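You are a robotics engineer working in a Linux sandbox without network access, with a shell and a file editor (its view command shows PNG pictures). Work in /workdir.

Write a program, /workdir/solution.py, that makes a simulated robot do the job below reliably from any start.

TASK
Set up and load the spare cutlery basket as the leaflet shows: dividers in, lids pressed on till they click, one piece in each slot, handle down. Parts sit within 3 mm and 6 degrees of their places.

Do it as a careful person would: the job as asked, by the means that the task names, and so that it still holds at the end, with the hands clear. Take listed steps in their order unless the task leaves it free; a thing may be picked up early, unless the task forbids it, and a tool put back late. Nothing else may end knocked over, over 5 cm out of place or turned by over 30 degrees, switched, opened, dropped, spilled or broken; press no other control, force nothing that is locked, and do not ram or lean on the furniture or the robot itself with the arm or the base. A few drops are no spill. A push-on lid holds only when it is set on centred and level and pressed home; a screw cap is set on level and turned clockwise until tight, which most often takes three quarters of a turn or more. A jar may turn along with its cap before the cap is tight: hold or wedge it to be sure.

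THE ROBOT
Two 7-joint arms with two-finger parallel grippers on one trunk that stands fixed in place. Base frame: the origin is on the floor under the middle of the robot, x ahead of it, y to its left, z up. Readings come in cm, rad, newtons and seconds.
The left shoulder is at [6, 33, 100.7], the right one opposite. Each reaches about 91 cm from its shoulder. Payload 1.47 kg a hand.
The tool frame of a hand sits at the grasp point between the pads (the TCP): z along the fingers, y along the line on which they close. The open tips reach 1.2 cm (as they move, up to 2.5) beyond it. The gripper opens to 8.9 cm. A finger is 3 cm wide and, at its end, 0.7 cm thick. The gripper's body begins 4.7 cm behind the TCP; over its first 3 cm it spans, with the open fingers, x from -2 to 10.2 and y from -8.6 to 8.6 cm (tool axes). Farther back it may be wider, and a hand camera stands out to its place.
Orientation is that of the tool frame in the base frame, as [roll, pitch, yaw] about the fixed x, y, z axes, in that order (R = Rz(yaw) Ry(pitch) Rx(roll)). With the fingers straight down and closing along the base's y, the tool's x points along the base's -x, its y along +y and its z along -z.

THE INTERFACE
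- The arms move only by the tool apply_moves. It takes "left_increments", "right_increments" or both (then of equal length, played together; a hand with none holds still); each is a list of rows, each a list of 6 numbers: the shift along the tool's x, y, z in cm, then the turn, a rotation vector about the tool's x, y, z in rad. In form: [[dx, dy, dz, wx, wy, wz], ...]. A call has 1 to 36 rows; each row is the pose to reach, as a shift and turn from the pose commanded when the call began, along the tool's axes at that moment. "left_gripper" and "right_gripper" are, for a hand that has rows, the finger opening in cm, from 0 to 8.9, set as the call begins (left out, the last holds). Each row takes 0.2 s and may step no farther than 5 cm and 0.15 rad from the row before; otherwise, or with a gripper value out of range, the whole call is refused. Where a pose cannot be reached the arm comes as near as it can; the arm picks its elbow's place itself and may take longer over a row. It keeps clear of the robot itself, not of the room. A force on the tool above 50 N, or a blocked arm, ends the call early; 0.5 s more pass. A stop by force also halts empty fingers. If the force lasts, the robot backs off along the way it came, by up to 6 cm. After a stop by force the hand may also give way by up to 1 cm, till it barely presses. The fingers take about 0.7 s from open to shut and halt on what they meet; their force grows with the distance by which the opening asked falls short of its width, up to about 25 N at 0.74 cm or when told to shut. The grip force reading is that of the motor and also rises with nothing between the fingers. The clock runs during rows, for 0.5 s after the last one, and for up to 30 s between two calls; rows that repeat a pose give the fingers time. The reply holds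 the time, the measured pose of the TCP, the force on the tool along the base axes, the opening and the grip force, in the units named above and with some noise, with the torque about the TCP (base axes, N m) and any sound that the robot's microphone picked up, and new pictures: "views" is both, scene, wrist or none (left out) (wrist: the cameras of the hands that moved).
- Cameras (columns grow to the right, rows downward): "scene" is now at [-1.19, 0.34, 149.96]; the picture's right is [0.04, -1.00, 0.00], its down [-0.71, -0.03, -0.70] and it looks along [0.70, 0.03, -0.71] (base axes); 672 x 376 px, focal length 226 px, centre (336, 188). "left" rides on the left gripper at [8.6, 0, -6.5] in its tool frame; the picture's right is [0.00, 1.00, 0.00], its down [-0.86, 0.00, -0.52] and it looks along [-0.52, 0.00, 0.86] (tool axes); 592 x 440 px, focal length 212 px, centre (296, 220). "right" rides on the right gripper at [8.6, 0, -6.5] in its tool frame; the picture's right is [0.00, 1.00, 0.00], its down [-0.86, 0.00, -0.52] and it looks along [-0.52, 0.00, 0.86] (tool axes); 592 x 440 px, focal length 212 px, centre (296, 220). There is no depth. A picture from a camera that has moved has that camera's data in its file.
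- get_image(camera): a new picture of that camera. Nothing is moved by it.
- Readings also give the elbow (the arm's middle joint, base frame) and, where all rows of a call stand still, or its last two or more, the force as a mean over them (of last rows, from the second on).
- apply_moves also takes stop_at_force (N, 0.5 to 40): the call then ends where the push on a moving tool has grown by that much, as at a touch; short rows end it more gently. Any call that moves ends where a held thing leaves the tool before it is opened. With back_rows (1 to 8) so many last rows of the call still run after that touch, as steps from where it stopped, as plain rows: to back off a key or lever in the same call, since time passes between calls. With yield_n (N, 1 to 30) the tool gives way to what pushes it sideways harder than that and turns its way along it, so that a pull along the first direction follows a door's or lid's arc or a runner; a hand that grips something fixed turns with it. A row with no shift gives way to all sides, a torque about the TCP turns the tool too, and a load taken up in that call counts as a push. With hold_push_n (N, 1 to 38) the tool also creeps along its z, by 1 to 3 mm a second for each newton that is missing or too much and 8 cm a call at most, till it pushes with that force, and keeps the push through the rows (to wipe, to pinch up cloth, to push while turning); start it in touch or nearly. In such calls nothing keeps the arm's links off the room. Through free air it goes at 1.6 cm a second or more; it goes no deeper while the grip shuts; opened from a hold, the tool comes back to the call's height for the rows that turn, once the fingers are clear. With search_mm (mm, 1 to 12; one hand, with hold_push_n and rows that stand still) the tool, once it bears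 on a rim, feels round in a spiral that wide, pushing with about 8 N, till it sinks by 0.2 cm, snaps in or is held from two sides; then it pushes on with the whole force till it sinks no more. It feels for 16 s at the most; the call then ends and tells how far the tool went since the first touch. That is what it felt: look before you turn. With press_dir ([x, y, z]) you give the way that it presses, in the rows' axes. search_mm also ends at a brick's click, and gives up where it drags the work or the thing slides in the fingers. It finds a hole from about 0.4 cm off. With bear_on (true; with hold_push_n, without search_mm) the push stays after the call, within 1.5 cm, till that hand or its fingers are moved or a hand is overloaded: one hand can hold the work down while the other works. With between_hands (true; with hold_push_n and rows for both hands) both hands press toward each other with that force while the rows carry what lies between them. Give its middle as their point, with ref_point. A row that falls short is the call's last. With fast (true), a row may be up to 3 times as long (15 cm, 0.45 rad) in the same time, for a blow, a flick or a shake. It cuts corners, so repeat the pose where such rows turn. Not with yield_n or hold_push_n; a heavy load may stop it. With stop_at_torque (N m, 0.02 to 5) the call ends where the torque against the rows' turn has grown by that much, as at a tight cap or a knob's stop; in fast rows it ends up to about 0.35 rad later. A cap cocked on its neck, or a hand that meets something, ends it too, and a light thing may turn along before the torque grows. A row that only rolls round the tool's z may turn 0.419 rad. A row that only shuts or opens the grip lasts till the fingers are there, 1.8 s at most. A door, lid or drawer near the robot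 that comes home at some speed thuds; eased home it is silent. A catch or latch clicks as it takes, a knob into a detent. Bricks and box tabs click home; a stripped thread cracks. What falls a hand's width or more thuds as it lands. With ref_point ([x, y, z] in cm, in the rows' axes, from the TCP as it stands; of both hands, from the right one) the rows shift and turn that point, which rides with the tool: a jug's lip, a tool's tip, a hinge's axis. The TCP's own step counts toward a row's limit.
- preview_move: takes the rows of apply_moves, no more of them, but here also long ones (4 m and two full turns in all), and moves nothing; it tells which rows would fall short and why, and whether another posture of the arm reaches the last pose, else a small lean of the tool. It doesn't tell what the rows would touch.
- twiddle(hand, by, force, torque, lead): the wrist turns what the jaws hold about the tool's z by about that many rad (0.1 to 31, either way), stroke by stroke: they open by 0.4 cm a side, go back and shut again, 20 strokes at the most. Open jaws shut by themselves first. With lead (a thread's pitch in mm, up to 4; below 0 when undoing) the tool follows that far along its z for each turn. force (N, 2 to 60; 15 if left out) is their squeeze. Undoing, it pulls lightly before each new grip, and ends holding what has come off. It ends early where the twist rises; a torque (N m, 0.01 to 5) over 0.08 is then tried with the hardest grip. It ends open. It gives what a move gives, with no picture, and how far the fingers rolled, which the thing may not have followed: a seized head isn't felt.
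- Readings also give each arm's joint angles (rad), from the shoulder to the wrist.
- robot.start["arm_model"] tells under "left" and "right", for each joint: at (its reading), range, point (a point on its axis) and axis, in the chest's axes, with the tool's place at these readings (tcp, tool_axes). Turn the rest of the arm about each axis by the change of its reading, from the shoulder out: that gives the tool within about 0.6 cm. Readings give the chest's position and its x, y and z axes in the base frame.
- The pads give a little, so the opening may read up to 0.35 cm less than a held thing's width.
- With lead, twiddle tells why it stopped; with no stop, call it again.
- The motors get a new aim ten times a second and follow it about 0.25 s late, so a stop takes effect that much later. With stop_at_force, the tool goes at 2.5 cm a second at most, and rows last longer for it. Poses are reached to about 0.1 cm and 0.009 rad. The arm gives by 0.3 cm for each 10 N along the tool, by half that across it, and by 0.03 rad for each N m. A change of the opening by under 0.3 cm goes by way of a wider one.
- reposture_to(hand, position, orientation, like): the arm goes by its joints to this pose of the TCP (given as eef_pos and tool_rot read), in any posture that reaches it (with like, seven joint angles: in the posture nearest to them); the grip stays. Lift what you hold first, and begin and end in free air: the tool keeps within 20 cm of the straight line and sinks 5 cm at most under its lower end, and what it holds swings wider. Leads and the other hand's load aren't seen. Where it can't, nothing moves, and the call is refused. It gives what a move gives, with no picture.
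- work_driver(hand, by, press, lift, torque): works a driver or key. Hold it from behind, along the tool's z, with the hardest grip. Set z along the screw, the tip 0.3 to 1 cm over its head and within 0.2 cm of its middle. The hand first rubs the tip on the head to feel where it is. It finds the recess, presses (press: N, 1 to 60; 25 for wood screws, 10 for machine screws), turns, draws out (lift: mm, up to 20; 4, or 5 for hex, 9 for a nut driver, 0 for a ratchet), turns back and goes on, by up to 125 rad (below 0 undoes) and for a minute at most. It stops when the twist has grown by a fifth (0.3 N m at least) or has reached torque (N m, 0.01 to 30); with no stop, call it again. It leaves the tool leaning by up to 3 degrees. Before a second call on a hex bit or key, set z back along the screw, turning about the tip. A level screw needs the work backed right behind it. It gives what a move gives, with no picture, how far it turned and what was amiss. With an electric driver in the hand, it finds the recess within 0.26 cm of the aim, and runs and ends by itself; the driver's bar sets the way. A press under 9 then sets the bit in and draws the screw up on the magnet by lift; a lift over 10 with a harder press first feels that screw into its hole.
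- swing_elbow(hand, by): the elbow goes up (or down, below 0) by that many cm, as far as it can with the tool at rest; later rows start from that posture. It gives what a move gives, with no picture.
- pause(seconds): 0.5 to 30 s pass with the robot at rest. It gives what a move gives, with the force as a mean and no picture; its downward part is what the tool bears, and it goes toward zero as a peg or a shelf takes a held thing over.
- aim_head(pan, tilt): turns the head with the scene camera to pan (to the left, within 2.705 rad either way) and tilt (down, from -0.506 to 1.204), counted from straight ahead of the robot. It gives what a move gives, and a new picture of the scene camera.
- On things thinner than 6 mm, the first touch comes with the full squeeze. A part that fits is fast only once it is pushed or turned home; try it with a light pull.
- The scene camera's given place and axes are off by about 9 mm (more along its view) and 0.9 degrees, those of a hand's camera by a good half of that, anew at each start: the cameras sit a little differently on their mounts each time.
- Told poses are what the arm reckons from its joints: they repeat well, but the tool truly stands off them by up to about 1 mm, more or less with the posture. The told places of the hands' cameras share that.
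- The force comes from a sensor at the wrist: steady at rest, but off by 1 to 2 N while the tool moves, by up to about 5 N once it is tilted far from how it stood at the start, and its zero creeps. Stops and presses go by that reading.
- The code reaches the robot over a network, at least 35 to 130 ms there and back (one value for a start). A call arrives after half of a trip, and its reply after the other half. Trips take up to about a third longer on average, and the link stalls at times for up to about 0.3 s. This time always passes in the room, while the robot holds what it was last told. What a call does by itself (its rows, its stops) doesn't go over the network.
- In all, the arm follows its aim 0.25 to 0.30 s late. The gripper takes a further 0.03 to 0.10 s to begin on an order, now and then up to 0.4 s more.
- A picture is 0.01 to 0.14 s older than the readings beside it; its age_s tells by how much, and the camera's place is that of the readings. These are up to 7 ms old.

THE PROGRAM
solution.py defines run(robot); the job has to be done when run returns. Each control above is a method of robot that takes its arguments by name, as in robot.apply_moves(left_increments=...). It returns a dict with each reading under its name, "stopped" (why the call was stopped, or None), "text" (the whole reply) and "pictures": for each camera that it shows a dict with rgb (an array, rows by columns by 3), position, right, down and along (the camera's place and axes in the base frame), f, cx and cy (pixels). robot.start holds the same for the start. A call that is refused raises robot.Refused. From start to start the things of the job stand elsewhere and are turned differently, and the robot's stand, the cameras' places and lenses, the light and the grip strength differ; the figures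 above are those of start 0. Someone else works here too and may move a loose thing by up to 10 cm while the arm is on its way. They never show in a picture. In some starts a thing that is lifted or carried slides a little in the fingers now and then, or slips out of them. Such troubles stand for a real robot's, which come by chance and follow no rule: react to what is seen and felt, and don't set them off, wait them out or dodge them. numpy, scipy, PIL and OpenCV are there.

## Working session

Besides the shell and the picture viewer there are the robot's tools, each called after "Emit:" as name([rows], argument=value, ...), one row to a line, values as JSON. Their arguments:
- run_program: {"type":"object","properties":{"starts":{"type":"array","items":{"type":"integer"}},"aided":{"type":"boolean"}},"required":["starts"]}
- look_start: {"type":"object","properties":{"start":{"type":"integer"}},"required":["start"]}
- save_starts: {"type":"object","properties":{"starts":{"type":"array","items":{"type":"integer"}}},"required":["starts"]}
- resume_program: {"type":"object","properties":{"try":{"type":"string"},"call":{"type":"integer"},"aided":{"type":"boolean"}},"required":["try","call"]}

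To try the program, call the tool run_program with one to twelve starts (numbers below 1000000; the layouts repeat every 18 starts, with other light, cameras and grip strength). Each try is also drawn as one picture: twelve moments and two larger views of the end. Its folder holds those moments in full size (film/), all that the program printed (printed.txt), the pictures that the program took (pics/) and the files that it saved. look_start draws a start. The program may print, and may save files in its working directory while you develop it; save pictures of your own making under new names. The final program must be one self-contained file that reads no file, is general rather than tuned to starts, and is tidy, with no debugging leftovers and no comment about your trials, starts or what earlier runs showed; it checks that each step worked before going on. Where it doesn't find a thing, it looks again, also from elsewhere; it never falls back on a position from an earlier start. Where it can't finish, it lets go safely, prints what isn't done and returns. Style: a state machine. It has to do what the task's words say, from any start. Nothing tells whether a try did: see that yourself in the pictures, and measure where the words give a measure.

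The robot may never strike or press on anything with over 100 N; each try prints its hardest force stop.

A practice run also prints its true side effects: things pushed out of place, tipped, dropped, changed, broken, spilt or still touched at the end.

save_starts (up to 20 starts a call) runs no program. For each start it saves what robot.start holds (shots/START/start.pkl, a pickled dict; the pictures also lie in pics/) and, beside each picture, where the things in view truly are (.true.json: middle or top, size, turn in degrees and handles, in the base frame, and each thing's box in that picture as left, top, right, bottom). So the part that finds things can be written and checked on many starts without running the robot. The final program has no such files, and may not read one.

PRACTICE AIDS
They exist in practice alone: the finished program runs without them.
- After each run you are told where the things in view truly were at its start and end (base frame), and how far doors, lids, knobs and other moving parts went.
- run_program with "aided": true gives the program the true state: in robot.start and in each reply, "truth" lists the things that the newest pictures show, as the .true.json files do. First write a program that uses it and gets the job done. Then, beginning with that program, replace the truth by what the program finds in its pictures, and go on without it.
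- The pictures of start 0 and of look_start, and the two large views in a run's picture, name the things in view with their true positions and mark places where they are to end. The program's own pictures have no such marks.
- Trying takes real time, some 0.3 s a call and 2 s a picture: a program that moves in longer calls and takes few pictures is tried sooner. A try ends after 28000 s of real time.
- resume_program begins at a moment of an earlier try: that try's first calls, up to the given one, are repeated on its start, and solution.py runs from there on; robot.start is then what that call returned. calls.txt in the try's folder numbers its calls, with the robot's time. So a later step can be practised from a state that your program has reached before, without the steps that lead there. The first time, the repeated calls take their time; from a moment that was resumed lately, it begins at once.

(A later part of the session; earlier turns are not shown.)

```bash
cd /workdir && export OMP_NUM_THREADS=1 && awk '/== insert_piece coffee spoon 2/,/== choose/' runs/031_start170/log.txt | cut -c1-200; awk '/== insert_piece soup spoon 3/,/== choose/' runs/031_start169/log.txt | cut -c1-200;  awk '/== insert_piece coffee spoon 2/,/== choose/' runs/031_start163/log.txt | grep -E "twist|stopped" | cut -c1-200
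```

```text
== insert_piece coffee spoon 2 (call 656, cpu 227, real 2423)
  657 t1291 l app 4 [47.94, -20.79, 101.35] F [0.3, -0.7, -1.0] w 2.8 q [0.7, 0.5, 0.2, 1.5, 0.3, 0.9, -0.9]
  658 t1294 l rep  [35.0, 44.21, 105.29] F [0.5, 0.1, -1.0] w 2.8 q [-0.4, -0.7, -0.1, 2.4, 0.2, 1.3, -1.2]
  659 t1296 r app 3 [48.22, -32.1, 87.94] F [0.4, 0.7, -1.1] w 2.44 q [-0.6, 0.2, 0.2, 2.2, 0.8, 1.3, -2.4]
  660 t1298 r rep  [50.0, -28.79, 105.01] F [-0.1, 0.2, -1.1] w 2.44 q [0.5, -0.7, -0.5, 2.7, -0.7, 0.2, -2.5]
  661 t1300 r app 4 [50.02, -28.78, 99.98] F [0.2, 0.3, -0.9] w 2.44 q [0.3, -0.5, -0.5, 2.8, -0.8, -0.1, -2.4]
  look v0662_insert_piece_r.pkl
     match moved [0. 0. 0.] [-0.  1.  0.]
     fit coffee spoon share 0.93 moved [-0.    0.03 -0.01] [-0.   -0.49  0.62] at [ 52.05 -27.74  94.28] [ 146.31  -73.29 -145.41]
     twist 1.9
     shows back False
     fit Assembly share 0.79 moved [-0.11 -0.03 -0.02] [ 0.02 -0.11  0.17] at [ 64.28 -17.44  74.78] [ 0.02 -0.11  0.16]
     fit Assembly share 0.78 moved [-0.1  -0.03 -0.01] [ 0.02 -0.11  0.17] at [ 64.28 -17.44  74.79] [ 0.02 -0.11  0.16]
  663 t1303 r app 7 [60.76, -28.55, 98.3] F [0.0, 0.4, -1.2] w 2.44 q [1.3, -0.1, -1.4, 2.5, -0.6, -0.2, -2.6]
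  look v0664_insert_piece_r.pkl
     match moved [0. 0. 0.] [-0.  -0.  -0.8]
     fit coffee spoon share 0.91 moved [-0.01  0.02 -0.01] [-0.    0.23  0.76] at [ 62.75 -27.42  92.6 ] [ 144.64  -73.29 -142.99]
     twist 0.5
     fit lid share 0.81 moved [0.11 0.01 0.  ] [-0.   -0.   -0.09] at [ 64.37 -26.43  82.7 ] [-0.   -0.    0.07]
  665 t1306 r app 21 [60.93, -28.44, 96.4] F [-0.1, 0.2, -0.4] w 2.44 q [1.7, -0.1, -1.8, 2.5, -0.4, -0.3, -2.7] stopped in row 13 (right hand): the force on the tool changed by as much as was asked; 
  666 t1310 r app 15 [62.2, -27.82, 96.82] F [-0.1, 0.7, 2.7] w 2.36 q [1.8, -0.1, -1.7, 2.4, -0.4, 0.0, -2.7] stopped in row 10 (right hand): the force on the tool changed by as much as was asked; th
  667 t1311 r app 5 [62.1, -27.73, 98.57] F [0.3, 0.5, -1.2] w 2.36 q [1.4, -0.1, -1.4, 2.3, -0.5, 0.1, -2.6]
  668 t1312 r app 3 [60.74, -28.53, 98.31] F [0.1, 0.3, -1.4] w 2.36 q [1.3, -0.1, -1.4, 2.5, -0.6, -0.2, -2.6]
  look v0669_insert_piece_r.pkl
     match moved [ 0. -0.  0.] [-0.  -1.  -0.8]
     fit coffee spoon share 0.86 moved [-0.   -0.03 -0.02] [ 0.   -0.64 -0.29] at [ 62.95 -27.32  92.68] [ 145.59  -70.65 -144.03]
     twist -1.8
     fit lid share 0.84 moved [ 0.14 -0.03  0.  ] [ 0.   -0.   -0.17] at [ 64.4  -26.46  82.7 ] [ 0.   -0.   -0.01]
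  670 t1316 r app 21 [61.0, -28.47, 96.39] F [0.0, 0.3, -0.3] w 2.36 q [1.7, -0.1, -1.7, 2.5, -0.5, -0.2, -2.7] stopped in row 13 (right hand): the force on the tool changed by as much as was asked; t
  671 t1319 r app 14 [62.35, -27.64, 96.84] F [0.2, 0.3, 0.3] w 2.4 q [1.8, -0.1, -1.7, 2.3, -0.5, 0.1, -2.6] stopped in row 10 (right hand): the force on the tool changed by as much as was asked; the
  672 t1320 r app 5 [62.34, -27.63, 98.85] F [0.4, 0.2, -1.3] w 2.4 q [1.5, -0.2, -1.4, 2.3, -0.6, 0.2, -2.6]
  673 t1322 r app 3 [60.85, -28.45, 98.33] F [0.1, 0.4, -1.3] w 2.4 q [1.3, -0.1, -1.4, 2.4, -0.7, -0.1, -2.5]
  look v0674_insert_piece_r.pkl
     match moved [ 0. -0. -0.] [-0.  -1.  -1.6]
     fit coffee spoon share 0.91 moved [-0.   -0.   -0.01] [ 0.   -0.2   0.64] at [ 63.   -27.29  92.65] [ 145.32  -71.3  -143.97]
     twist 7.3
     fit lid share 0.85 moved [ 0.15 -0.    0.  ] [ 0.   -0.   -0.09] at [ 64.41 -26.44  82.7 ] [ 0.   -0.    0.07]
  675 t1323 r app 2 [60.96, -28.39, 98.27] F [0.2, 0.8, -1.3] w 2.4 q [1.1, -0.1, -1.2, 2.4, -0.8, -0.1, -2.3]
  look v0676_insert_piece_r.pkl
     match moved [0. 0. 0.] [-0.   0.  -0.8]
     fit coffee spoon share 0.94 moved [-0.    0.03 -0.01] [-0.    0.14  0.72] at [ 62.99 -27.33  92.52] [ 144.33  -72.81 -143.22]
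     twist 6.8
     fit lid share 0.85 moved [0.1  0.01 0.  ] [-0.   -0.   -0.13] at [ 64.36 -26.43  82.7 ] [-0.   -0.    0.03]
  677 t1326 r app 21 [61.25, -28.4, 96.47] F [0.2, 0.5, -0.3] w 2.4 q [1.1, 0.0, -1.2, 2.4, -0.6, -0.1, -2.4] stopped in row 13 (right hand): the force on the tool changed by as much as was asked; the
  678 t1331 r app 16 [63.69, -26.47, 95.55] F [0.2, -0.4, -1.3] w 2.36 q [1.1, 0.2, -1.0, 2.2, -0.2, 0.3, -2.7]
  679 t1335 r app 14 [63.7, -26.39, 89.28] F [0.0, -0.1, -0.9] w 2.36 q [0.9, 0.3, -0.7, 2.3, -0.1, 0.1, -2.7]
  680 t1336 r app 1 [63.71, -26.39, 89.28] F [0.1, 0.4, -0.7] w 3.52 q [0.9, 0.3, -0.7, 2.3, -0.1, 0.1, -2.7]
  681 t1337 r app 5 [60.41, -25.79, 96.34] F [0.3, 0.4, -0.9] w 3.52 q [1.2, -0.0, -1.0, 2.3, -0.5, 0.4, -2.4]
  look v0682_insert_piece_r.pkl
     fit Assembly share 0.73 moved [ 0.03 -0.   -0.02] [-0.05 -0.04  0.09] at [ 64.3  -17.45  74.78] [-0.05 -0.04  0.25]
     fit Assembly share 0.73 moved [ 0.03 -0.   -0.02] [-0.05 -0.04  0.09] at [ 64.3  -17.45  74.78] [-0.05 -0.04  0.24]
== choose coffee spoon 3 (call 682, cpu 230, real 2536)
== insert_piece soup spoon 3 (call 415, cpu 136, real 1615)
  416 t828 r rep  [34.87, -44.29, 105.26] F [0.4, 0.0, -0.2] w 2.8 q [-0.4, -0.7, -0.1, 2.4, 0.2, 1.3, -1.2]
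  417 t831 l app 4 [53.14, 14.6, 92.25] F [-0.2, -0.6, -0.6] w 3.57 q [-0.1, 0.2, 0.2, 2.1, 1.1, 1.1, -2.2]
  418 t834 l rep  [53.86, -7.33, 108.5] F [-0.2, -0.5, -0.3] w 3.57 q [0.9, 0.2, 0.0, 1.7, -0.9, 1.0, -1.8]
  419 t835 l app 4 [53.87, -7.22, 103.44] F [-0.1, -0.2, -0.1] w 3.57 q [0.9, 0.2, 0.0, 1.8, -1.0, 0.9, -1.7]
  look v0420_insert_piece_l.pkl
     match moved [-0.15  0.    0.  ] [0. 0. 0.]
     fit soup spoon share 0.81 moved [-0.   -0.09 -0.01] [ 0.   -0.17  0.02] at [56.34 -5.98 96.15] [ 146.11  -72.61 -145.12]
     twist -1.9
     shows back False
     fit Assembly share 0.87 moved [-0.12 -0.08  0.03] [ 0.09 -0.1  -0.32] at [68.9  -7.33 74.83] [ 0.09 -0.1  -0.41]
     fit Assembly share 0.87 moved [-0.12 -0.08  0.03] [ 0.09 -0.1  -0.31] at [68.9  -7.33 74.83] [ 0.09 -0.1  -0.4 ]
  421 t838 l app 6 [61.29, -6.91, 101.88] F [-0.2, -0.4, -0.1] w 3.53 q [0.9, 0.4, -0.1, 1.6, -1.0, 0.8, -1.8]
  look v0422_insert_piece_l.pkl
     match moved [0.3 0.  0. ] [-0.   1.  -0.8]
     fit soup spoon share 0.75 moved [-0.    0.01 -0.01] [-0.   -0.16  0.3 ] at [63.56 -5.62 94.86] [ 142.3   -73.05 -140.9 ]
     twist -4.0
     fit lid share 0.87 moved [ 0.11 -0.02  0.  ] [-0.   -0.   -0.02] at [69.02 -4.39 82.7 ] [-0.   -0.   -0.42]
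  423 t842 l app 22 [61.4, -6.87, 99.65] F [-0.1, -0.5, 1.1] w 3.53 q [0.9, 0.4, -0.1, 1.7, -1.0, 0.8, -1.7] stopped in row 16 (left hand): the force on the tool changed by as much as was asked; the c
  424 t847 l app 14 [65.09, -4.3, 98.88] F [-0.9, -0.7, -0.1] w 3.53 q [0.6, 0.4, 0.0, 1.6, -0.6, 0.7, -2.1]
  425 t850 l app 15 [65.11, -4.34, 92.41] F [-0.2, -3.3, 0.8] w 3.53 q [0.6, 0.5, -0.0, 1.6, -0.7, 0.6, -2.0]
  426 t851 l app 1 [65.15, -4.17, 92.4] F [-0.1, -0.3, 0.2] w 4.55 q [0.6, 0.5, -0.0, 1.6, -0.7, 0.6, -2.0]
  427 t853 l app 5 [61.64, -4.12, 99.28] F [0.0, -0.1, 0.1] w 4.55 q [0.6, 0.4, 0.0, 1.7, -0.6, 0.7, -2.0]
  look v0428_insert_piece_l.pkl
     fit Assembly share 0.84 moved [ 0.12  0.02 -0.  ] [ 0.06 -0.05 -0.04] at [69.01 -7.32 74.8 ] [ 0.06 -0.05 -0.45]
     fit Assembly share 0.84 moved [ 0.12  0.02 -0.  ] [ 0.05 -0.04 -0.04] at [69.01 -7.32 74.8 ] [ 0.05 -0.04 -0.45]
== choose cake fork 1 (call 428, cpu 140, real 1676)
     twist 0.6
     twist 1.2
  541 t1068 l app 21 [65.8, -13.47, 96.38] F [0.6, 0.6, 0.5] w 2.45 q [0.9, 0.7, -0.1, 1.2, -0.9, 0.8, -1.8] stopped in row 14 (left hand): the force on the tool changed by as much as was asked; the c
```

```bash
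cd /workdir && cat tmp/r7.py; echo ------; cat tmp/r3.py | head -50; echo -----; cat dev/fake.py; ls tmp/routes_*
```

```text
import sys; sys.path.insert(0,'tmp'); sys.path.insert(0,'dev')
from r3 import *
R=[r for r in load_all() if r['state']=='hand_over']
def advance(arm,route):
    before,swings,after=route
    pose=after[-1] if after else swings[-1][0]; q=swings[-1][1]
    if after: q=arm.linkage.solve(np.array([pose]),np.array([q]),ease=(0.003,)*6)[0][0]
    rd=dict(arm.link.readings); s=arm.side
    rd[s+'_eef_pos']=pose[:3,3]; rd[s+'_tool_rot']=Rotation.from_matrix(pose[:3,:3]).as_euler('xyz'); rd[s+'_joint angles']=q
    arm.link.readings=rd
for r in R[int(sys.argv[1])::int(sys.argv[2])]:
    obs=[Box(*b) for b in r['obstacles']]; arm=make(r); goal=r['goal']
    base=measure(r,arm.route(goal,obs,(1,3)),arm)
    s=show(arm.pose@arm.load.pose); g=show(goal@arm.load.pose)
    line=f"{r['layout'][:2]} {r['kind'][:6]} {r['side'][0]} y {s[1]:.0f}->{g[1]:.0f} yaw {s[5]:.0f}->{g[5]:.0f} base h{base[0]:.0f} d{base[1]:.0f} r{base[3]:.1f} |"
    for f in (1.0,):
        arm=make(r); via=shift(y=f*(arm.pose[1,3]-goal[1,3]))@goal
        st=arm.linkage.strains(np.array([via,goal]))
        try:
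            r1=arm.route(via,obs,(1,3)); m1=measure(r,r1,arm); advance(arm,r1)
            m2=measure(r,arm.route(goal,obs,(1,3)),arm)
            line+=f" st {st[0]:.1f}/{st[1]:.1f} h{m1[0]:.0f},{m2[0]:.0f} d{m1[1]:.0f},{m2[1]:.0f} r{m1[3]+m2[3]:.1f} |"
        except NoWay: line+=f" st {st[0]:.1f} noway |"
    print(line,flush=True)
------
import sys; sys.path.insert(0,'dev')
import lib
from lib import *
from scipy.special import ndtr
import collections
K={'divider':DIVIDER,'lid':LID,**{p.name:p for p in PIECES}}
class L: pass
def make(r):
    link=L(); link.readings=r['readings']
    arm=Arm(link,r['side']); arm.linkage.wall_y=r['wall']; arm.load=Part(K[r['kind']],r['load']); return arm
def path(arm,route):
    before,swings,after=route; poses=[arm.pose]
    def line(a,b):
        s=step_between(a,b); n=max(int(np.linalg.norm(s[:3])/2),1)
        return [a@nudge(s*(i+1)/n) for i in range(n)]
    for p in before: poses+=line(poses[-1],p)
    q=arm.linkage.solve(np.array([poses[-1]]),np.array([arm.reading('joint angles')]),ease=(0.003,)*6)[0][0]
    for p,a in swings:
        n=max(int(np.abs(a-q).max()/0.08),2)
        poses+=list(arm.linkage.forward(np.linspace(q,a,n+1))[0][1:]); q=a
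    for p in after: poses+=line(poses[-1],p)
    return np.array(poses)
def measure(r,route,arm):
    P=path(arm,route)@arm.load.pose
    pts=placed_by_each(P,skin(arm.load.kind.boxes,99))
    h=pts[:,:,2].min(1)-MAT_Z; d=pts[:,:,0].mean(1)-(r['layout'][0]-9)
    risk=ndtr(-d/(2+0.25*h))
    return h.max(),d.min(),risk.mean(),risk.sum(),len(route[1])
def load_all(): return [r for f in sorted(glob.glob('tmp/routes_*.pkl')) for r in pickle.load(open(f,'rb'))]
if __name__=='__main__':
    R=load_all(); print(len(R)); out=collections.defaultdict(list); t=time.time(); res=[]
    for r in R[::int(sys.argv[1])]:
        arm=make(r)
        try: route=arm.route(r['goal'],[Box(*b) for b in r['obstacles']],(1,3))
        except NoWay: print('noway',r['layout'],r['kind'],r['state']); continue
        m=measure(r,route,arm); out[r['state']].append(m); res.append((r['layout'],r['kind'],r['state'],r['side'],m))
    for k,v in out.items(): v=np.array(v); print(k,len(v),'hmax',np.percentile(v[:,0],[10,50,90,100]),'dmin',np.percentile(v[:,1],[0,10,50]),'risk mean %.3f'%v[:,2].mean(),'sum %.2f'%v[:,3].mean(),'swings %.1f'%v[:,4].mean())
    print('cpu',time.time()-t); pickle.dump(res,open('tmp/r3_'+sys.argv[2]+'.pkl','wb'))
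-----
"""Kinematic stand-in: no physics, no vision.  python3 dev/fake.py X0 Y0 seed [v]"""
from lib import *
import lib, traceback
G=lib.__dict__
REAL=bool(os.environ.get('REAL')); REALS={n:G[n] for n in 'refine match_mesh match_piece shows_back stands_out twist_of resting_pose find_parts'.split()}
class FakeRobot:
    class Refused(Exception): pass
    def __init__(s,verbose):
        s.start=load('/workdir/shots/6/start.pkl'); s.r={k:v for k,v in s.start.items() if k!='pictures'}; s.L=linkages(); s.v=verbose; s.t=0; s.n=0; s.width=0; s.worst=0
    def setp(s,h,p,q):
        s.r[h+'_eef_pos']=p[:3,3].tolist(); s.r[h+'_tool_rot']=Rotation.from_matrix(p[:3,:3]).as_euler('xyz').tolist(); s.r[h+'_joint angles']=list(q)
    def reply(s,stopped=None,text=''): s.n+=1; return dict(s.r,text=text,stopped=stopped)
    def apply_moves(s,**a):
        for h in ('left','right'):
            if h+'_increments' in a:
                p0=tool_of(s.r,h); q=np.array([s.r[h+'_joint angles']]); rows=a[h+'_increments']; text=''
                p=p0@nudge(np.array(rows[-1])); q,st=s.L[h].solve(np.array([p]),q,ease=(0.3,)*6)
                if np.isinf(st[0]): text='out of reach'
                else: s.worst=max(s.worst,st[0])
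                s.setp(h,p,q[0]); s.t+=.2*len(rows)+.7
                if h+'_gripper' in a:
                    g=a[h+'_gripper']; s.r[h+'_gripper_width']=g if g>0 else s.width
                if s.v: print('   ',h[0],'move',show(p),np.round(q[0],1),np.round(st,1))
        return s.reply(text=text+' heard: snap')
    def reposture_to(s,hand,position,orientation,like):
        s.t+=1+np.abs(np.array(like)-s.r[hand+'_joint angles']).max()*1.6
        p=pose_of(position,Rotation.from_euler('xyz',orientation).as_matrix()); s.setp(hand,p,like)
        if s.v: print('   ',hand[0],'swing',show(p),np.round(like,1))
        return s.reply()
def scene(X0,Y0,seed):
    rng=np.random.default_rng(seed); parts=[Part(DIVIDER,shift(X0,Y0+d,MAT_Z)) for d in (5.2,0,-5.2)]
    for k,ys in zip(PIECES,((41.5,37.1,32.7),(27.9,22.8,17.7),(-18.3,-22.7,-27.1),(-31.6,-36,-40.4))): parts+=[Part(k,shift(X0+5.5,Y0+y,76.2)) for y in ys]
    for y in (39,18,-16,-37):
        for _ in range(500):
            if abs(y)>30 and rng.random()<.3: p=shift(X0+rng.uniform(0,10),Y0+np.sign(y)*rng.uniform(49,54),MAT_Z-.8)@turn('z',rng.uniform(0,180))
            else: p=shift(X0+rng.uniform(-4.5,0),Y0+y+rng.uniform(-4,5),MAT_Z)@turn('z',rng.uniform(0,180))
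            if clearance(skin(boxes_at(p,LID.boxes)),[b for o in parts for b in o.boxes()+boxes_at(o.pose,o.kind.holder)])>1.0: break
        parts.append(Part(LID,p))
    return shift(X0+16.2,Y0-1.95,MAT_Z),parts
class FakeView:
    camera=turn('x',180)
    def tint_at(s,n,p): return np.full(len(p),50.)
    def lifted(s,p,a,h): return raised(p,h)
def simulate(X0,Y0,seed,verbose=False):
    R=FakeRobot(verbose); job=Job(R); B,parts=scene(X0,Y0,seed)
    Arm.look=lambda s: FakeView()
    if REAL:
        d=load('/workdir/runs/021_start74/v*hand_over_l.pkl'); mount=inverse(d['tool'])@new_view('/workdir/runs/021_start74/v*hand_over_l.pkl').told
        def look(s):
            c=s.pose@mount; return View(dict(d['picture'],position=c[:3,3],right=c[:3,0],down=c[:3,1],along=c[:3,2]),s.pose,s.opening,np.eye(4))
        Arm.look=look
    G['guess_baskets']=lambda v,c: [B]
    G['calibrate']=lambda v,b: (np.eye(4),Fit(b,1))
    G['refine']=lambda views,pose,*a,**k: Fit(pose,1)
    G['match_mesh']=lambda v,p,*a: Fit(p,1)
    G['match_piece']=lambda v,pose,*a,**k: pose
    backs=set()
    def sb(v,p,k):
        new=k.bulge>0 and k.name not in backs; backs.add(k.name); return new
    G['shows_back']=sb; G['stands_out']=lambda *a: True; G['twist_of']=lambda *a: 0.0; G['resting_pose']=lambda v,p,k,b: levelled(p,p[2,3])
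    def fp(view,kind,centre,size,*a,**k):
        src=job.bench.loose if job.bench.front is not None else parts
        return [p.pose for p in src if p.kind is kind and (np.abs(middle_of(p)[:2]-centre)<size).all()]
    G['find_parts']=fp
    if REAL:
        depth=[0]
        for n in REALS:
            def both(*a,n=n,fake=G[n],**k):
                if depth[0]: return REALS[n](*a,**k)
                depth[0]+=1
                try: REALS[n](*a,**k)
                finally: depth[0]-=1
                return fake(*a,**k)
            G[n]=both
    close=Arm.__dict__.get('_close') or Arm.close; Arm._close=close
    def cl(s,l,w): R.width=w.width; close(s,l,w); R.width=0
    Arm.close=cl
    state=State.FIND_BASKET; log=[]; t=time.process_time()
    while state is not State.DONE:
        try:
            if verbose: print(state.name,job.todo[0].label if job.todo else '')
            was=state; state=getattr(job,state.name.lower())()
            if was is State.CHOOSE and state is State.PICK: log.append(job.plan.arm.side[0]+str(job.plan.grip)+('R' if job.plan.relay else '')+'(%.1f)'%job.plan.cost)
            if len(log)>40: raise Trouble('loop')
        except Trouble as e:
            log.append(f'!! {job.todo[0].label if job.todo else ""} {state.name}: {e}')
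            if verbose: traceback.print_exc()
            break
    print((X0,Y0,seed),'t %.0f calls %d cpu %.0f worst %.1f'%(R.t,R.n,time.process_time()-t,R.worst),*log,flush=True); return job
if __name__=='__main__':
    if len(sys.argv)>3: simulate(float(sys.argv[1]),float(sys.argv[2]),int(sys.argv[3]),len(sys.argv)>4)
    else:
        from multiprocessing import Pool
        seed=int(sys.argv[1]) if len(sys.argv)>1 else 0
        def one(a): simulate(*a)
        with Pool(2) as P: P.map(one,[(x,y,seed*100+i) for i,(x,y) in enumerate(((63,-5.5),(63,4.5),(58,-.5),(53,-.5),(53,-5.5),(48,4.5),(48,-10.5),(48,-15.5),(48,-.5),(48,-5.5),(43,-5.5),(43,-.5)))],1)
tmp/routes_00.pkl
tmp/routes_01.pkl
tmp/routes_02.pkl
tmp/routes_03.pkl
tmp/routes_04.pkl
tmp/routes_05.pkl
tmp/routes_06.pkl
tmp/routes_07.pkl
tmp/routes_08.pkl
tmp/routes_09.pkl
tmp/routes_10.pkl
tmp/routes_11.pkl
```

```bash
cd /workdir && for s in 165 170; do grep -E "^==|plan " runs/031_start$s/log.txt | awk '/cake fork 3/{f=1} f' | cut -c1-120 | grep -v "== choose"; done
```

```text
     plan right [ 53.54 -37.4   76.2    0.     0.     0.05] cost 3.66 (0, np.int64(1), np.False_)
== pick cake fork 3 (call 478, cpu 154, real 1825)
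== hand_over cake fork 3 (call 487, cpu 155, real 1851)
== insert_piece cake fork 3 (call 498, cpu 157, real 1888)
     plan right [ 53.48 -41.91  76.2   -0.01  -0.    -0.15] cost 8.73 (0, np.int64(1), np.True_)
== pick coffee spoon 1 (call 511, cpu 163, real 1941)
== lay_down coffee spoon 1 (call 521, cpu 165, real 1970)
     plan left [48.03  0.21 75.25  0.    0.   90.  ] cost 3.46 (0, np.int64(0), np.False_)
== pick coffee spoon 1 (call 528, cpu 175, real 2017)
== hand_over coffee spoon 1 (call 536, cpu 176, real 2045)
== insert_piece coffee spoon 1 (call 549, cpu 179, real 2091)
== recover coffee spoon 1 (call 555, cpu 181, real 2111)
== insert_piece coffee spoon 1 (call 562, cpu 182, real 2126)
== recover coffee spoon 1 (call 565, cpu 183, real 2138)
== lay_down coffee spoon 1 (call 567, cpu 183, real 2141)
     plan left [ 48.03  -8.99  75.25   0.     0.   -90.  ] cost 4.34 (0, np.int64(5), np.False_)
== pick coffee spoon 1 (call 574, cpu 191, real 2178)
== hand_over coffee spoon 1 (call 582, cpu 192, real 2195)
== insert_piece coffee spoon 1 (call 591, cpu 194, real 2215)
     plan right [ 53.49 -46.36  76.2    0.01  -0.     0.41] cost 4.92 (0, np.int64(0), np.False_)
== pick coffee spoon 2 (call 604, cpu 199, real 2268)
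== hand_over coffee spoon 2 (call 611, cpu 200, real 2295)
== insert_piece coffee spoon 2 (call 625, cpu 202, real 2339)
     plan right [ 53.49 -50.8   76.2    0.    -0.     0.25] cost 4.25 (0, np.int64(1), np.False_)
== pick coffee spoon 3 (call 640, cpu 208, real 2400)
== hand_over coffee spoon 3 (call 650, cpu 209, real 2423)
== insert_piece coffee spoon 3 (call 662, cpu 212, real 2460)
== finish  (call 677, cpu 216, real 2534)
     plan right [ 53.46 -42.47  76.2    0.    -0.    -0.48] cost 4.00 (0, np.int64(1), np.False_)
== pick cake fork 3 (call 532, cpu 177, real 1942)
== hand_over cake fork 3 (call 542, cpu 178, real 1969)
== insert_piece cake fork 3 (call 556, cpu 181, real 2016)
     plan right [ 53.43 -46.99  76.2    0.    -0.    -0.41] cost 8.74 (0, np.int64(1), np.True_)
== pick coffee spoon 1 (call 571, cpu 188, real 2092)
== lay_down coffee spoon 1 (call 581, cpu 190, real 2116)
     plan left [47.95 -4.9  75.25  0.    0.   90.  ] cost 3.61 (0, np.int64(0), np.False_)
== pick coffee spoon 1 (call 588, cpu 201, real 2167)
== hand_over coffee spoon 1 (call 595, cpu 202, real 2184)
== insert_piece coffee spoon 1 (call 608, cpu 205, real 2219)
     plan right [ 53.44 -51.47  76.2    0.01  -0.     0.19] cost 9.04 (0, np.int64(1), np.True_)
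== pick coffee spoon 2 (call 622, cpu 211, real 2278)
== lay_down coffee spoon 2 (call 629, cpu 212, real 2305)
     plan left [47.95 -4.9  75.25  0.    0.   90.  ] cost 4.00 (0, np.int64(0), np.False_)
== pick coffee spoon 2 (call 636, cpu 223, real 2354)
== hand_over coffee spoon 2 (call 643, cpu 224, real 2380)
== insert_piece coffee spoon 2 (call 656, cpu 227, real 2423)
     plan right [ 53.44 -55.94  76.2   -0.    -0.     0.27] cost 8.80 (0, np.int64(1), np.True_)
== pick coffee spoon 3 (call 682, cpu 232, real 2538)
== lay_down coffee spoon 3 (call 689, cpu 233, real 2560)
     plan left [47.95 -4.9  75.25  0.    0.   90.  ] cost 3.73 (0, np.int64(0), np.False_)
== pick coffee spoon 3 (call 696, cpu 243, real 2611)
== hand_over coffee spoon 3 (call 703, cpu 244, real 2633)
== insert_piece coffee spoon 3 (call 716, cpu 246, real 2683)
== finish  (call 730, cpu 249, real 2751)
```

```bash
cd /workdir && wc -l src/*.py && diff -r src tmp/src_031 && echo same && cat src/d_arm.py
```

```text
   144 src/a_head.py
   346 src/b_model.py
   533 src/c_vision.py
   313 src/d_arm.py
   273 src/e_bench.py
   519 src/f_job.py
  2128 total
same
# ---------------------------------------------------------------- moving

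class Trouble(Exception):
    """A step did not go as planned."""


class NoWay(Trouble):
    """No move was found that serves, or the robot would not make it."""


class Displaced(Trouble):
    """The basket is not where it was."""


class Part:
    """One part: its kind, and its pose on the table or, while it is held, in the tool frame."""

    def __init__(self, kind, pose):
        self.kind, self.pose = kind, pose

    @property
    def fallen(self):
        return self.pose[2, 2] < np.cos(np.radians(14))

    def boxes(self, frame=np.eye(4), margin=0.0):
        return boxes_at(frame @ self.pose, self.kind.boxes, margin)


class Linkage:
    """An arm's joints: where they put the tool, and which angles suit a pose best."""

    # The easy range of each joint, the strain per radian beyond it, and the strain per radian within.
    EASY = np.array([(-1.4, -0.9, -1.0, 1.15, -1.5, -0.9, -2.5), (1.4, 1.3, 1.0, 2.7, 1.5, 1.8, 2.5)])
    BEYOND = np.array((1.0, 1.0, 1.0, 3.3, 1.0, 2.0, 3.0))
    WITHIN = np.array((0.05, 0.05, 0.45, 0.0, 0.3, 0.05, 0.1))
    SEEDS = np.array([(0, 0.3, 0, 1.7, swivel, bend, roll) for swivel, bend in ((0, 1), (1.3, 0.6), (-1.3, 0.6))
                      for roll in (-2, 0, 2)], float)

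    def __init__(self, model, chest):
        self.rest, self.limits = np.array(model["at"]), np.array(model["range"]).T + ((0.12,), (-0.12,))
        self.limits[0, 3] = 0.7
        self.points = placed(chest, model["point"])
        self.axes = unit(np.array(model["axis"])) @ chest[:3, :3].T
        self.tool = chest @ pose_of(model["tcp"], np.transpose(model["tool_axes"]))
        self.wall_y = -np.inf

    def forward(self, angles):
        """For each row of angles: the tool's pose, and each joint's point and axis."""
        frames, points, axes = np.tile(np.eye(4), (len(angles), 1, 1)), [], []
        for point, axis, change in zip(self.points, self.axes, (angles - self.rest).T):
            points.append(frames[:, :3, :3] @ point + frames[:, :3, 3])
            axes.append(frames[:, :3, :3] @ axis)
            joint = np.tile(np.eye(4), (len(angles), 1, 1))
            joint[:, :3, :3] = Rotation.from_rotvec(change[:, None] * axis).as_matrix()
            joint[:, :3, 3] = point - joint[:, :3, :3] @ point
            frames = frames @ joint
        return frames @ self.tool, np.stack(points, 1), np.stack(axes, 1)

    def wall_room(self, points, axes):
        """How far the elbow, the forearm's bulge and the wrist keep from the wall on the right."""
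        return np.min([points[:, 3, 1] - 7, (points - 7.5 * axes)[:, 5, 1] - 6.5, points[:, 6, 1] - 5], 0) - self.wall_y

    def solve(self, goals, angles, ease=(3.0,) * 22):
        """From these angles on, reach each goal, easing the joints on the way; gives angles and strains.

        Strain also comes of being near the wall, or near a posture in which the joints line up.
        """
        for weight in (*ease, *[0.003] * 8):
            tools, points, axes = self.forward(angles)
            twist = Rotation.from_matrix(goals[:, :3, :3] @ tools[:, :3, :3].transpose(0, 2, 1)).as_rotvec()
            miss = np.c_[goals[:, :3, 3] - tools[:, :3, 3], 20 * twist]
            effect = np.concatenate([np.cross(axes, tools[:, None, :3, 3] - points), 20 * axes], 2)
            beyond = angles - np.clip(angles, *self.EASY)
            slope = self.BEYOND ** 2 * beyond + self.WITHIN ** 2 * angles
            stiffness = weight * (self.BEYOND ** 2 * (beyond != 0) + self.WITHIN ** 2) + 1
            step = np.linalg.solve(effect @ effect.transpose(0, 2, 1) + stiffness[:, None] * np.eye(7),
                                   effect @ miss[..., None] - weight * slope[..., None])[..., 0]
            angles = np.clip(angles + step / np.maximum(np.abs(step).max(1, keepdims=True) / 0.4, 1), *self.limits)
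        strains = (((self.BEYOND * beyond) ** 2 + (self.WITHIN * angles) ** 2).sum(1)
                   + 1.5 * np.maximum(1 - np.linalg.svd(effect, compute_uv=False)[:, -1] / 3, 0) ** 2
                   + 6 * np.maximum(1 - self.wall_room(points, axes) / 4, 0) ** 2)
        return angles, np.where(np.linalg.norm(miss, axis=1) < 0.15, strains, np.inf)

    def postures(self, goals):
        """For each goal, the angles and strains of the postures that the seeds lead to."""
        angles, strains = self.solve(np.repeat(goals, len(self.SEEDS), 0), np.tile(self.SEEDS, (len(goals), 1)))
        return angles.reshape(len(goals), -1, 7), strains.reshape(len(goals), -1)

    def strains(self, goals):
        """How hard each goal is to reach: about 0 if easy, over 2 if awkward, infinite if out of reach."""
        return self.postures(goals)[1].min(1)

    def swings(self, first, last, count):
        """That many swings from one posture to another, each ending on the straight line between them.

        Gives each one's last pose and angles, and the tool's way; nothing if the tool would stray far.
        """
        angles = np.linspace(first, last, count + 1)
        poses = self.forward(angles)[0]
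        poses[:, :3, 3] = np.linspace(poses[0, :3, 3], poses[-1, :3, 3], count + 1)
        angles, strains = self.solve(poses, angles, ease=(0.003,) * 6)
        ways = [self.forward(np.linspace(*pair, 24 // count + 1)) for pair in zip(angles, angles[1:])]
        for tools, *joints in ways:
            places, room = tools[:, :3, 3], self.wall_room(*joints)
            astray = np.linalg.norm(places - np.linspace(places[0], places[-1], len(places)), axis=1).max()
            sinks = places[:, 2].min() < places[[0, -1], 2].min() - 4
            if astray > 16 or sinks or room.min() < min(room[0], 1.0) or np.isinf(strains[1:]).any():
                return [], []
        return list(zip(poses[1:], angles[1:])), np.concatenate([way[0] for way in ways])


class Link:
    """The robot's controls, and the newest readings."""

    def __init__(self, robot):
        self.robot, self.readings = robot, dict(robot.start)

    def call(self, control, **arguments):
        try:
            reply = getattr(self.robot, control)(**arguments)
        except self.robot.Refused as refusal:
            raise NoWay(f"{control} was refused: {refusal}") from None
        self.readings.update(reply)
        return reply


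class Arm:
    """One arm, with its camera and what it holds."""

    # How far to rise before a swing, to sink after it, and to draw back toward the robot for it.
    DETOURS = ((0, 0, 0), (0, 5, 0), (5, 0, 0), (5, 5, 0), (10, 0, 0), (10, 5, 0), (5, 10, 0), (10, 10, 0), (10, 5, 6),
               (10, 10, 6), (16, 5, 0), (16, 10, 0), (16, 10, 10), (22, 10, 0), (22, 18, 0), (22, 18, 10),
               (22, 22, 16), (3, 5, 6), (5, 10, 10))

    def __init__(self, link, side):
        readings = link.readings
        self.link, self.side, self.sign = link, side, 1 if side == "left" else -1
        self.linkage = Linkage(readings["arm_model"][side],
                               pose_of(readings["chest position"], np.transpose(readings["chest axes"])))
        self.correction, self.load, self.grip, self.heard = np.eye(4), None, None, ""
        self.scatter, self.twists = np.zeros(3), []

    def reading(self, name):
        return np.array(self.link.readings[f"{self.side}_{name}"], float)

    @property
    def pose(self):
        return pose_of(self.reading("eef_pos"), Rotation.from_euler("xyz", self.reading("tool_rot")).as_matrix())

    @property
    def opening(self):
        return float(self.reading("gripper_width"))

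    @property
    def aim(self):
        """The pose last commanded, from which rows count: the tool stands a little off it."""
        return shift(*-self.scatter) @ self.pose

    def boxes(self):
        """The hand and what it holds, in the tool frame."""
        return hand_boxes(self.opening) + (self.load.boxes() if self.load else [])

    def holding_at(self, pose):
        """The tool's pose that brings the load to this pose."""
        return pose @ inverse(self.load.pose)

    def setting_down(self, spot):
        """The tool's pose that brings the load to a spot, or as near above it as the mat lets the hand come."""
        tool = self.holding_at(spot)
        return raised(tool, max(MAT_Z - placed(tool, skin(hand_boxes(self.opening), 99))[:, 2].min(), 0))

    def pads(self):
        """The place between the pads, in the load's frame: there it slides and tilts most easily."""
        return shift(*placed(inverse(self.load.pose), (0, 0, 1.5)))

    def roll_load(self, degrees):
        """Take the load as turned about its length, and so as no longer held fit to be put in."""
        self.load.pose = self.load.pose @ turn("x", degrees)
        self.grip = self.grip._replace(tool=inverse(self.load.pose), last=False)

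    def sight_load(self, views, spread, screens=(), reach=10.0, shape=None):
        """Measure how the load, or that shape of it, sits in the fingers."""
        kind = self.load.kind
        fit = refine(views, self.pose @ self.load.pose, shape or kind, spread, screens, reach, self.pads())
        if fit.share < 0.35:
            raise Trouble(f"the {kind.name} does not sit in the fingers as it should")
        self.load.pose = inverse(self.pose) @ fit.pose

    def match_load(self, views, spans, screens=(), head=True):
        """Find how far a piece has slid and tilted in the fingers."""
        pose = match_piece(views, self.pose @ self.load.pose, self.load.kind, self.pads(), spans, screens, head)
        self.load.pose = inverse(self.pose) @ pose

    def match_divider(self, view, spread):
        """Find how a divider sits in the fingers, if the picture shows its face; spread is along the tool's axes."""
        fit = match_mesh([view], self.pose @ self.load.pose, self.pose @ shift(z=1.5), spread)
        if fit.share > PLAIN_MESH:
            before, self.load.pose = self.load.pose, inverse(self.pose) @ fit.pose
            if apart(before, self.load.pose)[1] > 90:
                self.roll_load(0)
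                raise NoWay("the divider is the other way up")

    def sight_hanging(self, view):
        """Measure how a piece hangs from its head."""
        self.match_load([view], (1.2, 0, 14, 3.2), head=False)
        self.sight_load([view], (0.03, 0.1, 0.05, 0.01, 1, 2), reach=6.0)
        before = likely_twist(self.twists)
        self.twists.append(before + twist_of(view, self.pose @ self.load.pose, self.load.kind))
        self.load.pose = self.load.pose @ turn("x", likely_twist(self.twists) - before)

    def look(self):
        picture = self.link.call("get_image", camera=self.side)["pictures"][self.side]
        return View(picture, self.pose, self.opening, self.correction)

    def order(self, control, goal, **arguments):
        """Give an order that moves the arm to a goal; tells whether a touch ended it."""
        moving = apart(self.pose, goal)[0] > 0.3
        reply = self.link.call(control, **arguments)
        miss = self.pose[:3, 3] - goal[:3, 3]
        self.scatter = 0.65 * miss * (np.linalg.norm(miss) < 0.2)
        self.heard += reply["text"]
        lost = "left the tool" in reply["text"]
        if self.load and (self.opening < 0.15 or lost and f"({self.side} hand)" in reply["text"]):
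            self.load = None
            raise Trouble("the part slipped out of the fingers")
        if "out of reach" in reply["text"]:
            raise NoWay(f"the {self.side} arm fell short")
        if moving and (lost or reply["stopped"] and "stop_at_force" not in arguments):
            raise Trouble(f"the {self.side} arm was stopped: {reply['stopped']}")
        return bool(reply["stopped"])

    def move(self, *legs, grip=None, limit=None, push=None):
        """Go straight to each (pose, cm per row), bearing down by push N; tells whether a touch of limit N ended it."""
        waypoints = [self.aim]
        for goal, pace in legs:
            start, step = waypoints[-1], step_between(waypoints[-1], goal)
            count = int(np.ceil(max(np.linalg.norm(step[:3]) / pace, np.linalg.norm(step[3:]) / 0.1) - 1e-3))
            waypoints += [start @ nudge(step * (index + 1) / count) for index in range(count)]
        waypoints = waypoints[1:] + waypoints[-1:]
        options = {"stop_at_force": limit, "hold_push_n": push, f"{self.side}_gripper": grip}
        options = {name: value for name, value in options.items() if value is not None}
        for first in range(0, len(waypoints), 36):
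            rows = waypoints[first:first + 36]
            options[f"{self.side}_increments"] = [step_between(self.aim, pose).tolist() for pose in rows]
            if self.order("apply_moves", rows[-1], **options):
                return True
        return False

    def open(self, opening):
        self.load = None
        if abs(self.opening - opening) > 0.3:
            self.move(grip=opening)

    def close(self, load, grip):
        self.move(grip=0.0)
        if self.opening < 0.2 or abs(self.opening - grip.width) > 0.33 + 0.04 * grip.width:
            raise Trouble(f"the fingers did not get hold of the {load.kind.name}")
        self.load, self.grip, self.twists = load, grip, []

    def lift_off(self, tool):
        """Leave a part that was pressed at this pose, opening a little, to where the camera sees all of it."""
        self.move((raised(tool, 7) @ shift(-5), 3), grip=self.opening + 0.8)

    def back_off(self):
        """Let go of anything but the load, and rise till the hand and the load are well above the lids."""
        self.move(grip=0.0 if self.load else min(self.opening + 1.2, 8.8))
        lowest = placed(self.pose, skin(self.boxes()))[:, 2].min()
        rise = MAT_Z + BASKET.top + (4 if self.load else 9) - lowest
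        if rise > 0:
            self.move((raised(self.pose, rise), 2))

    def travel(self, goal, obstacles):
        """Swing by the joints to a pose, in shorter swings if the robot will not make a long one."""
        route = self.route(goal, obstacles, (1, 3))
        try:
            self.follow(*route)
        except NoWay:
            self.follow(*self.route(goal, obstacles, (3,)))

    def follow(self, before, swings, after):
        if before:
            self.move(*[(pose, 3.5) for pose in before])
        for pose, angles in swings:
            self.order("reposture_to", pose, hand=self.side, position=pose[:3, 3].tolist(), like=angles.tolist(),
                       orientation=Rotation.from_matrix(pose[:3, :3]).as_euler("xyz").tolist())
        if after:
            self.move(*[(pose, 3.0) for pose in after])

    def route(self, goal, obstacles, counts):
        """A free way to a pose: straight moves as far as need be, one of counts swings, and straight moves."""
        def room(tools):
            return clearance(np.vstack([placed(tool, points) for tool in tools]), obstacles)

        starts = np.array([shift(-back, 0, rise) @ self.pose for rise, _, back in self.DETOURS])
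        ends = np.array([shift(-back / 2, 0, fall) @ goal for _, fall, back in self.DETOURS])
        now, points = np.tile(self.reading("joint angles"), (len(starts), 1)), skin(self.boxes(), 1.5)
        firsts, first_strains = self.linkage.solve(starts, now, ease=(0.003,) * 6)
        [postures], [strains] = self.linkage.postures(np.array([goal]))
        costs = strains + 0.12 * np.abs(postures - now[0]).max(1)
        for posture in postures[np.unique(costs.round(2), return_index=True)[1][:3]]:
            lasts, last_strains = self.linkage.solve(ends, np.tile(posture, (len(ends), 1)), ease=(3.0,) * 4)
            for wanted, count, (index, (rise, fall, back)) in product((3.0, 1.5), counts, enumerate(self.DETOURS)):
                if np.isinf(last_strains[index]) or (rise and np.isinf(first_strains[index])):
                    continue
                needed = min(wanted, room([starts[index], ends[index]]) - 0.2)
                swings, way = self.linkage.swings(firsts[index], lasts[index], count) if needed > 1.0 else ([], [])
                if swings and room(way) >= needed:
                    return ([raised(starts[0], rise - back / 2), starts[index]] if rise else [],
                            swings[:-1] + [(ends[index], lasts[index])],
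                            [raised(goal, fall - back / 4), goal] if fall else [])
        raise NoWay(f"the {self.side} arm found no free way")
```

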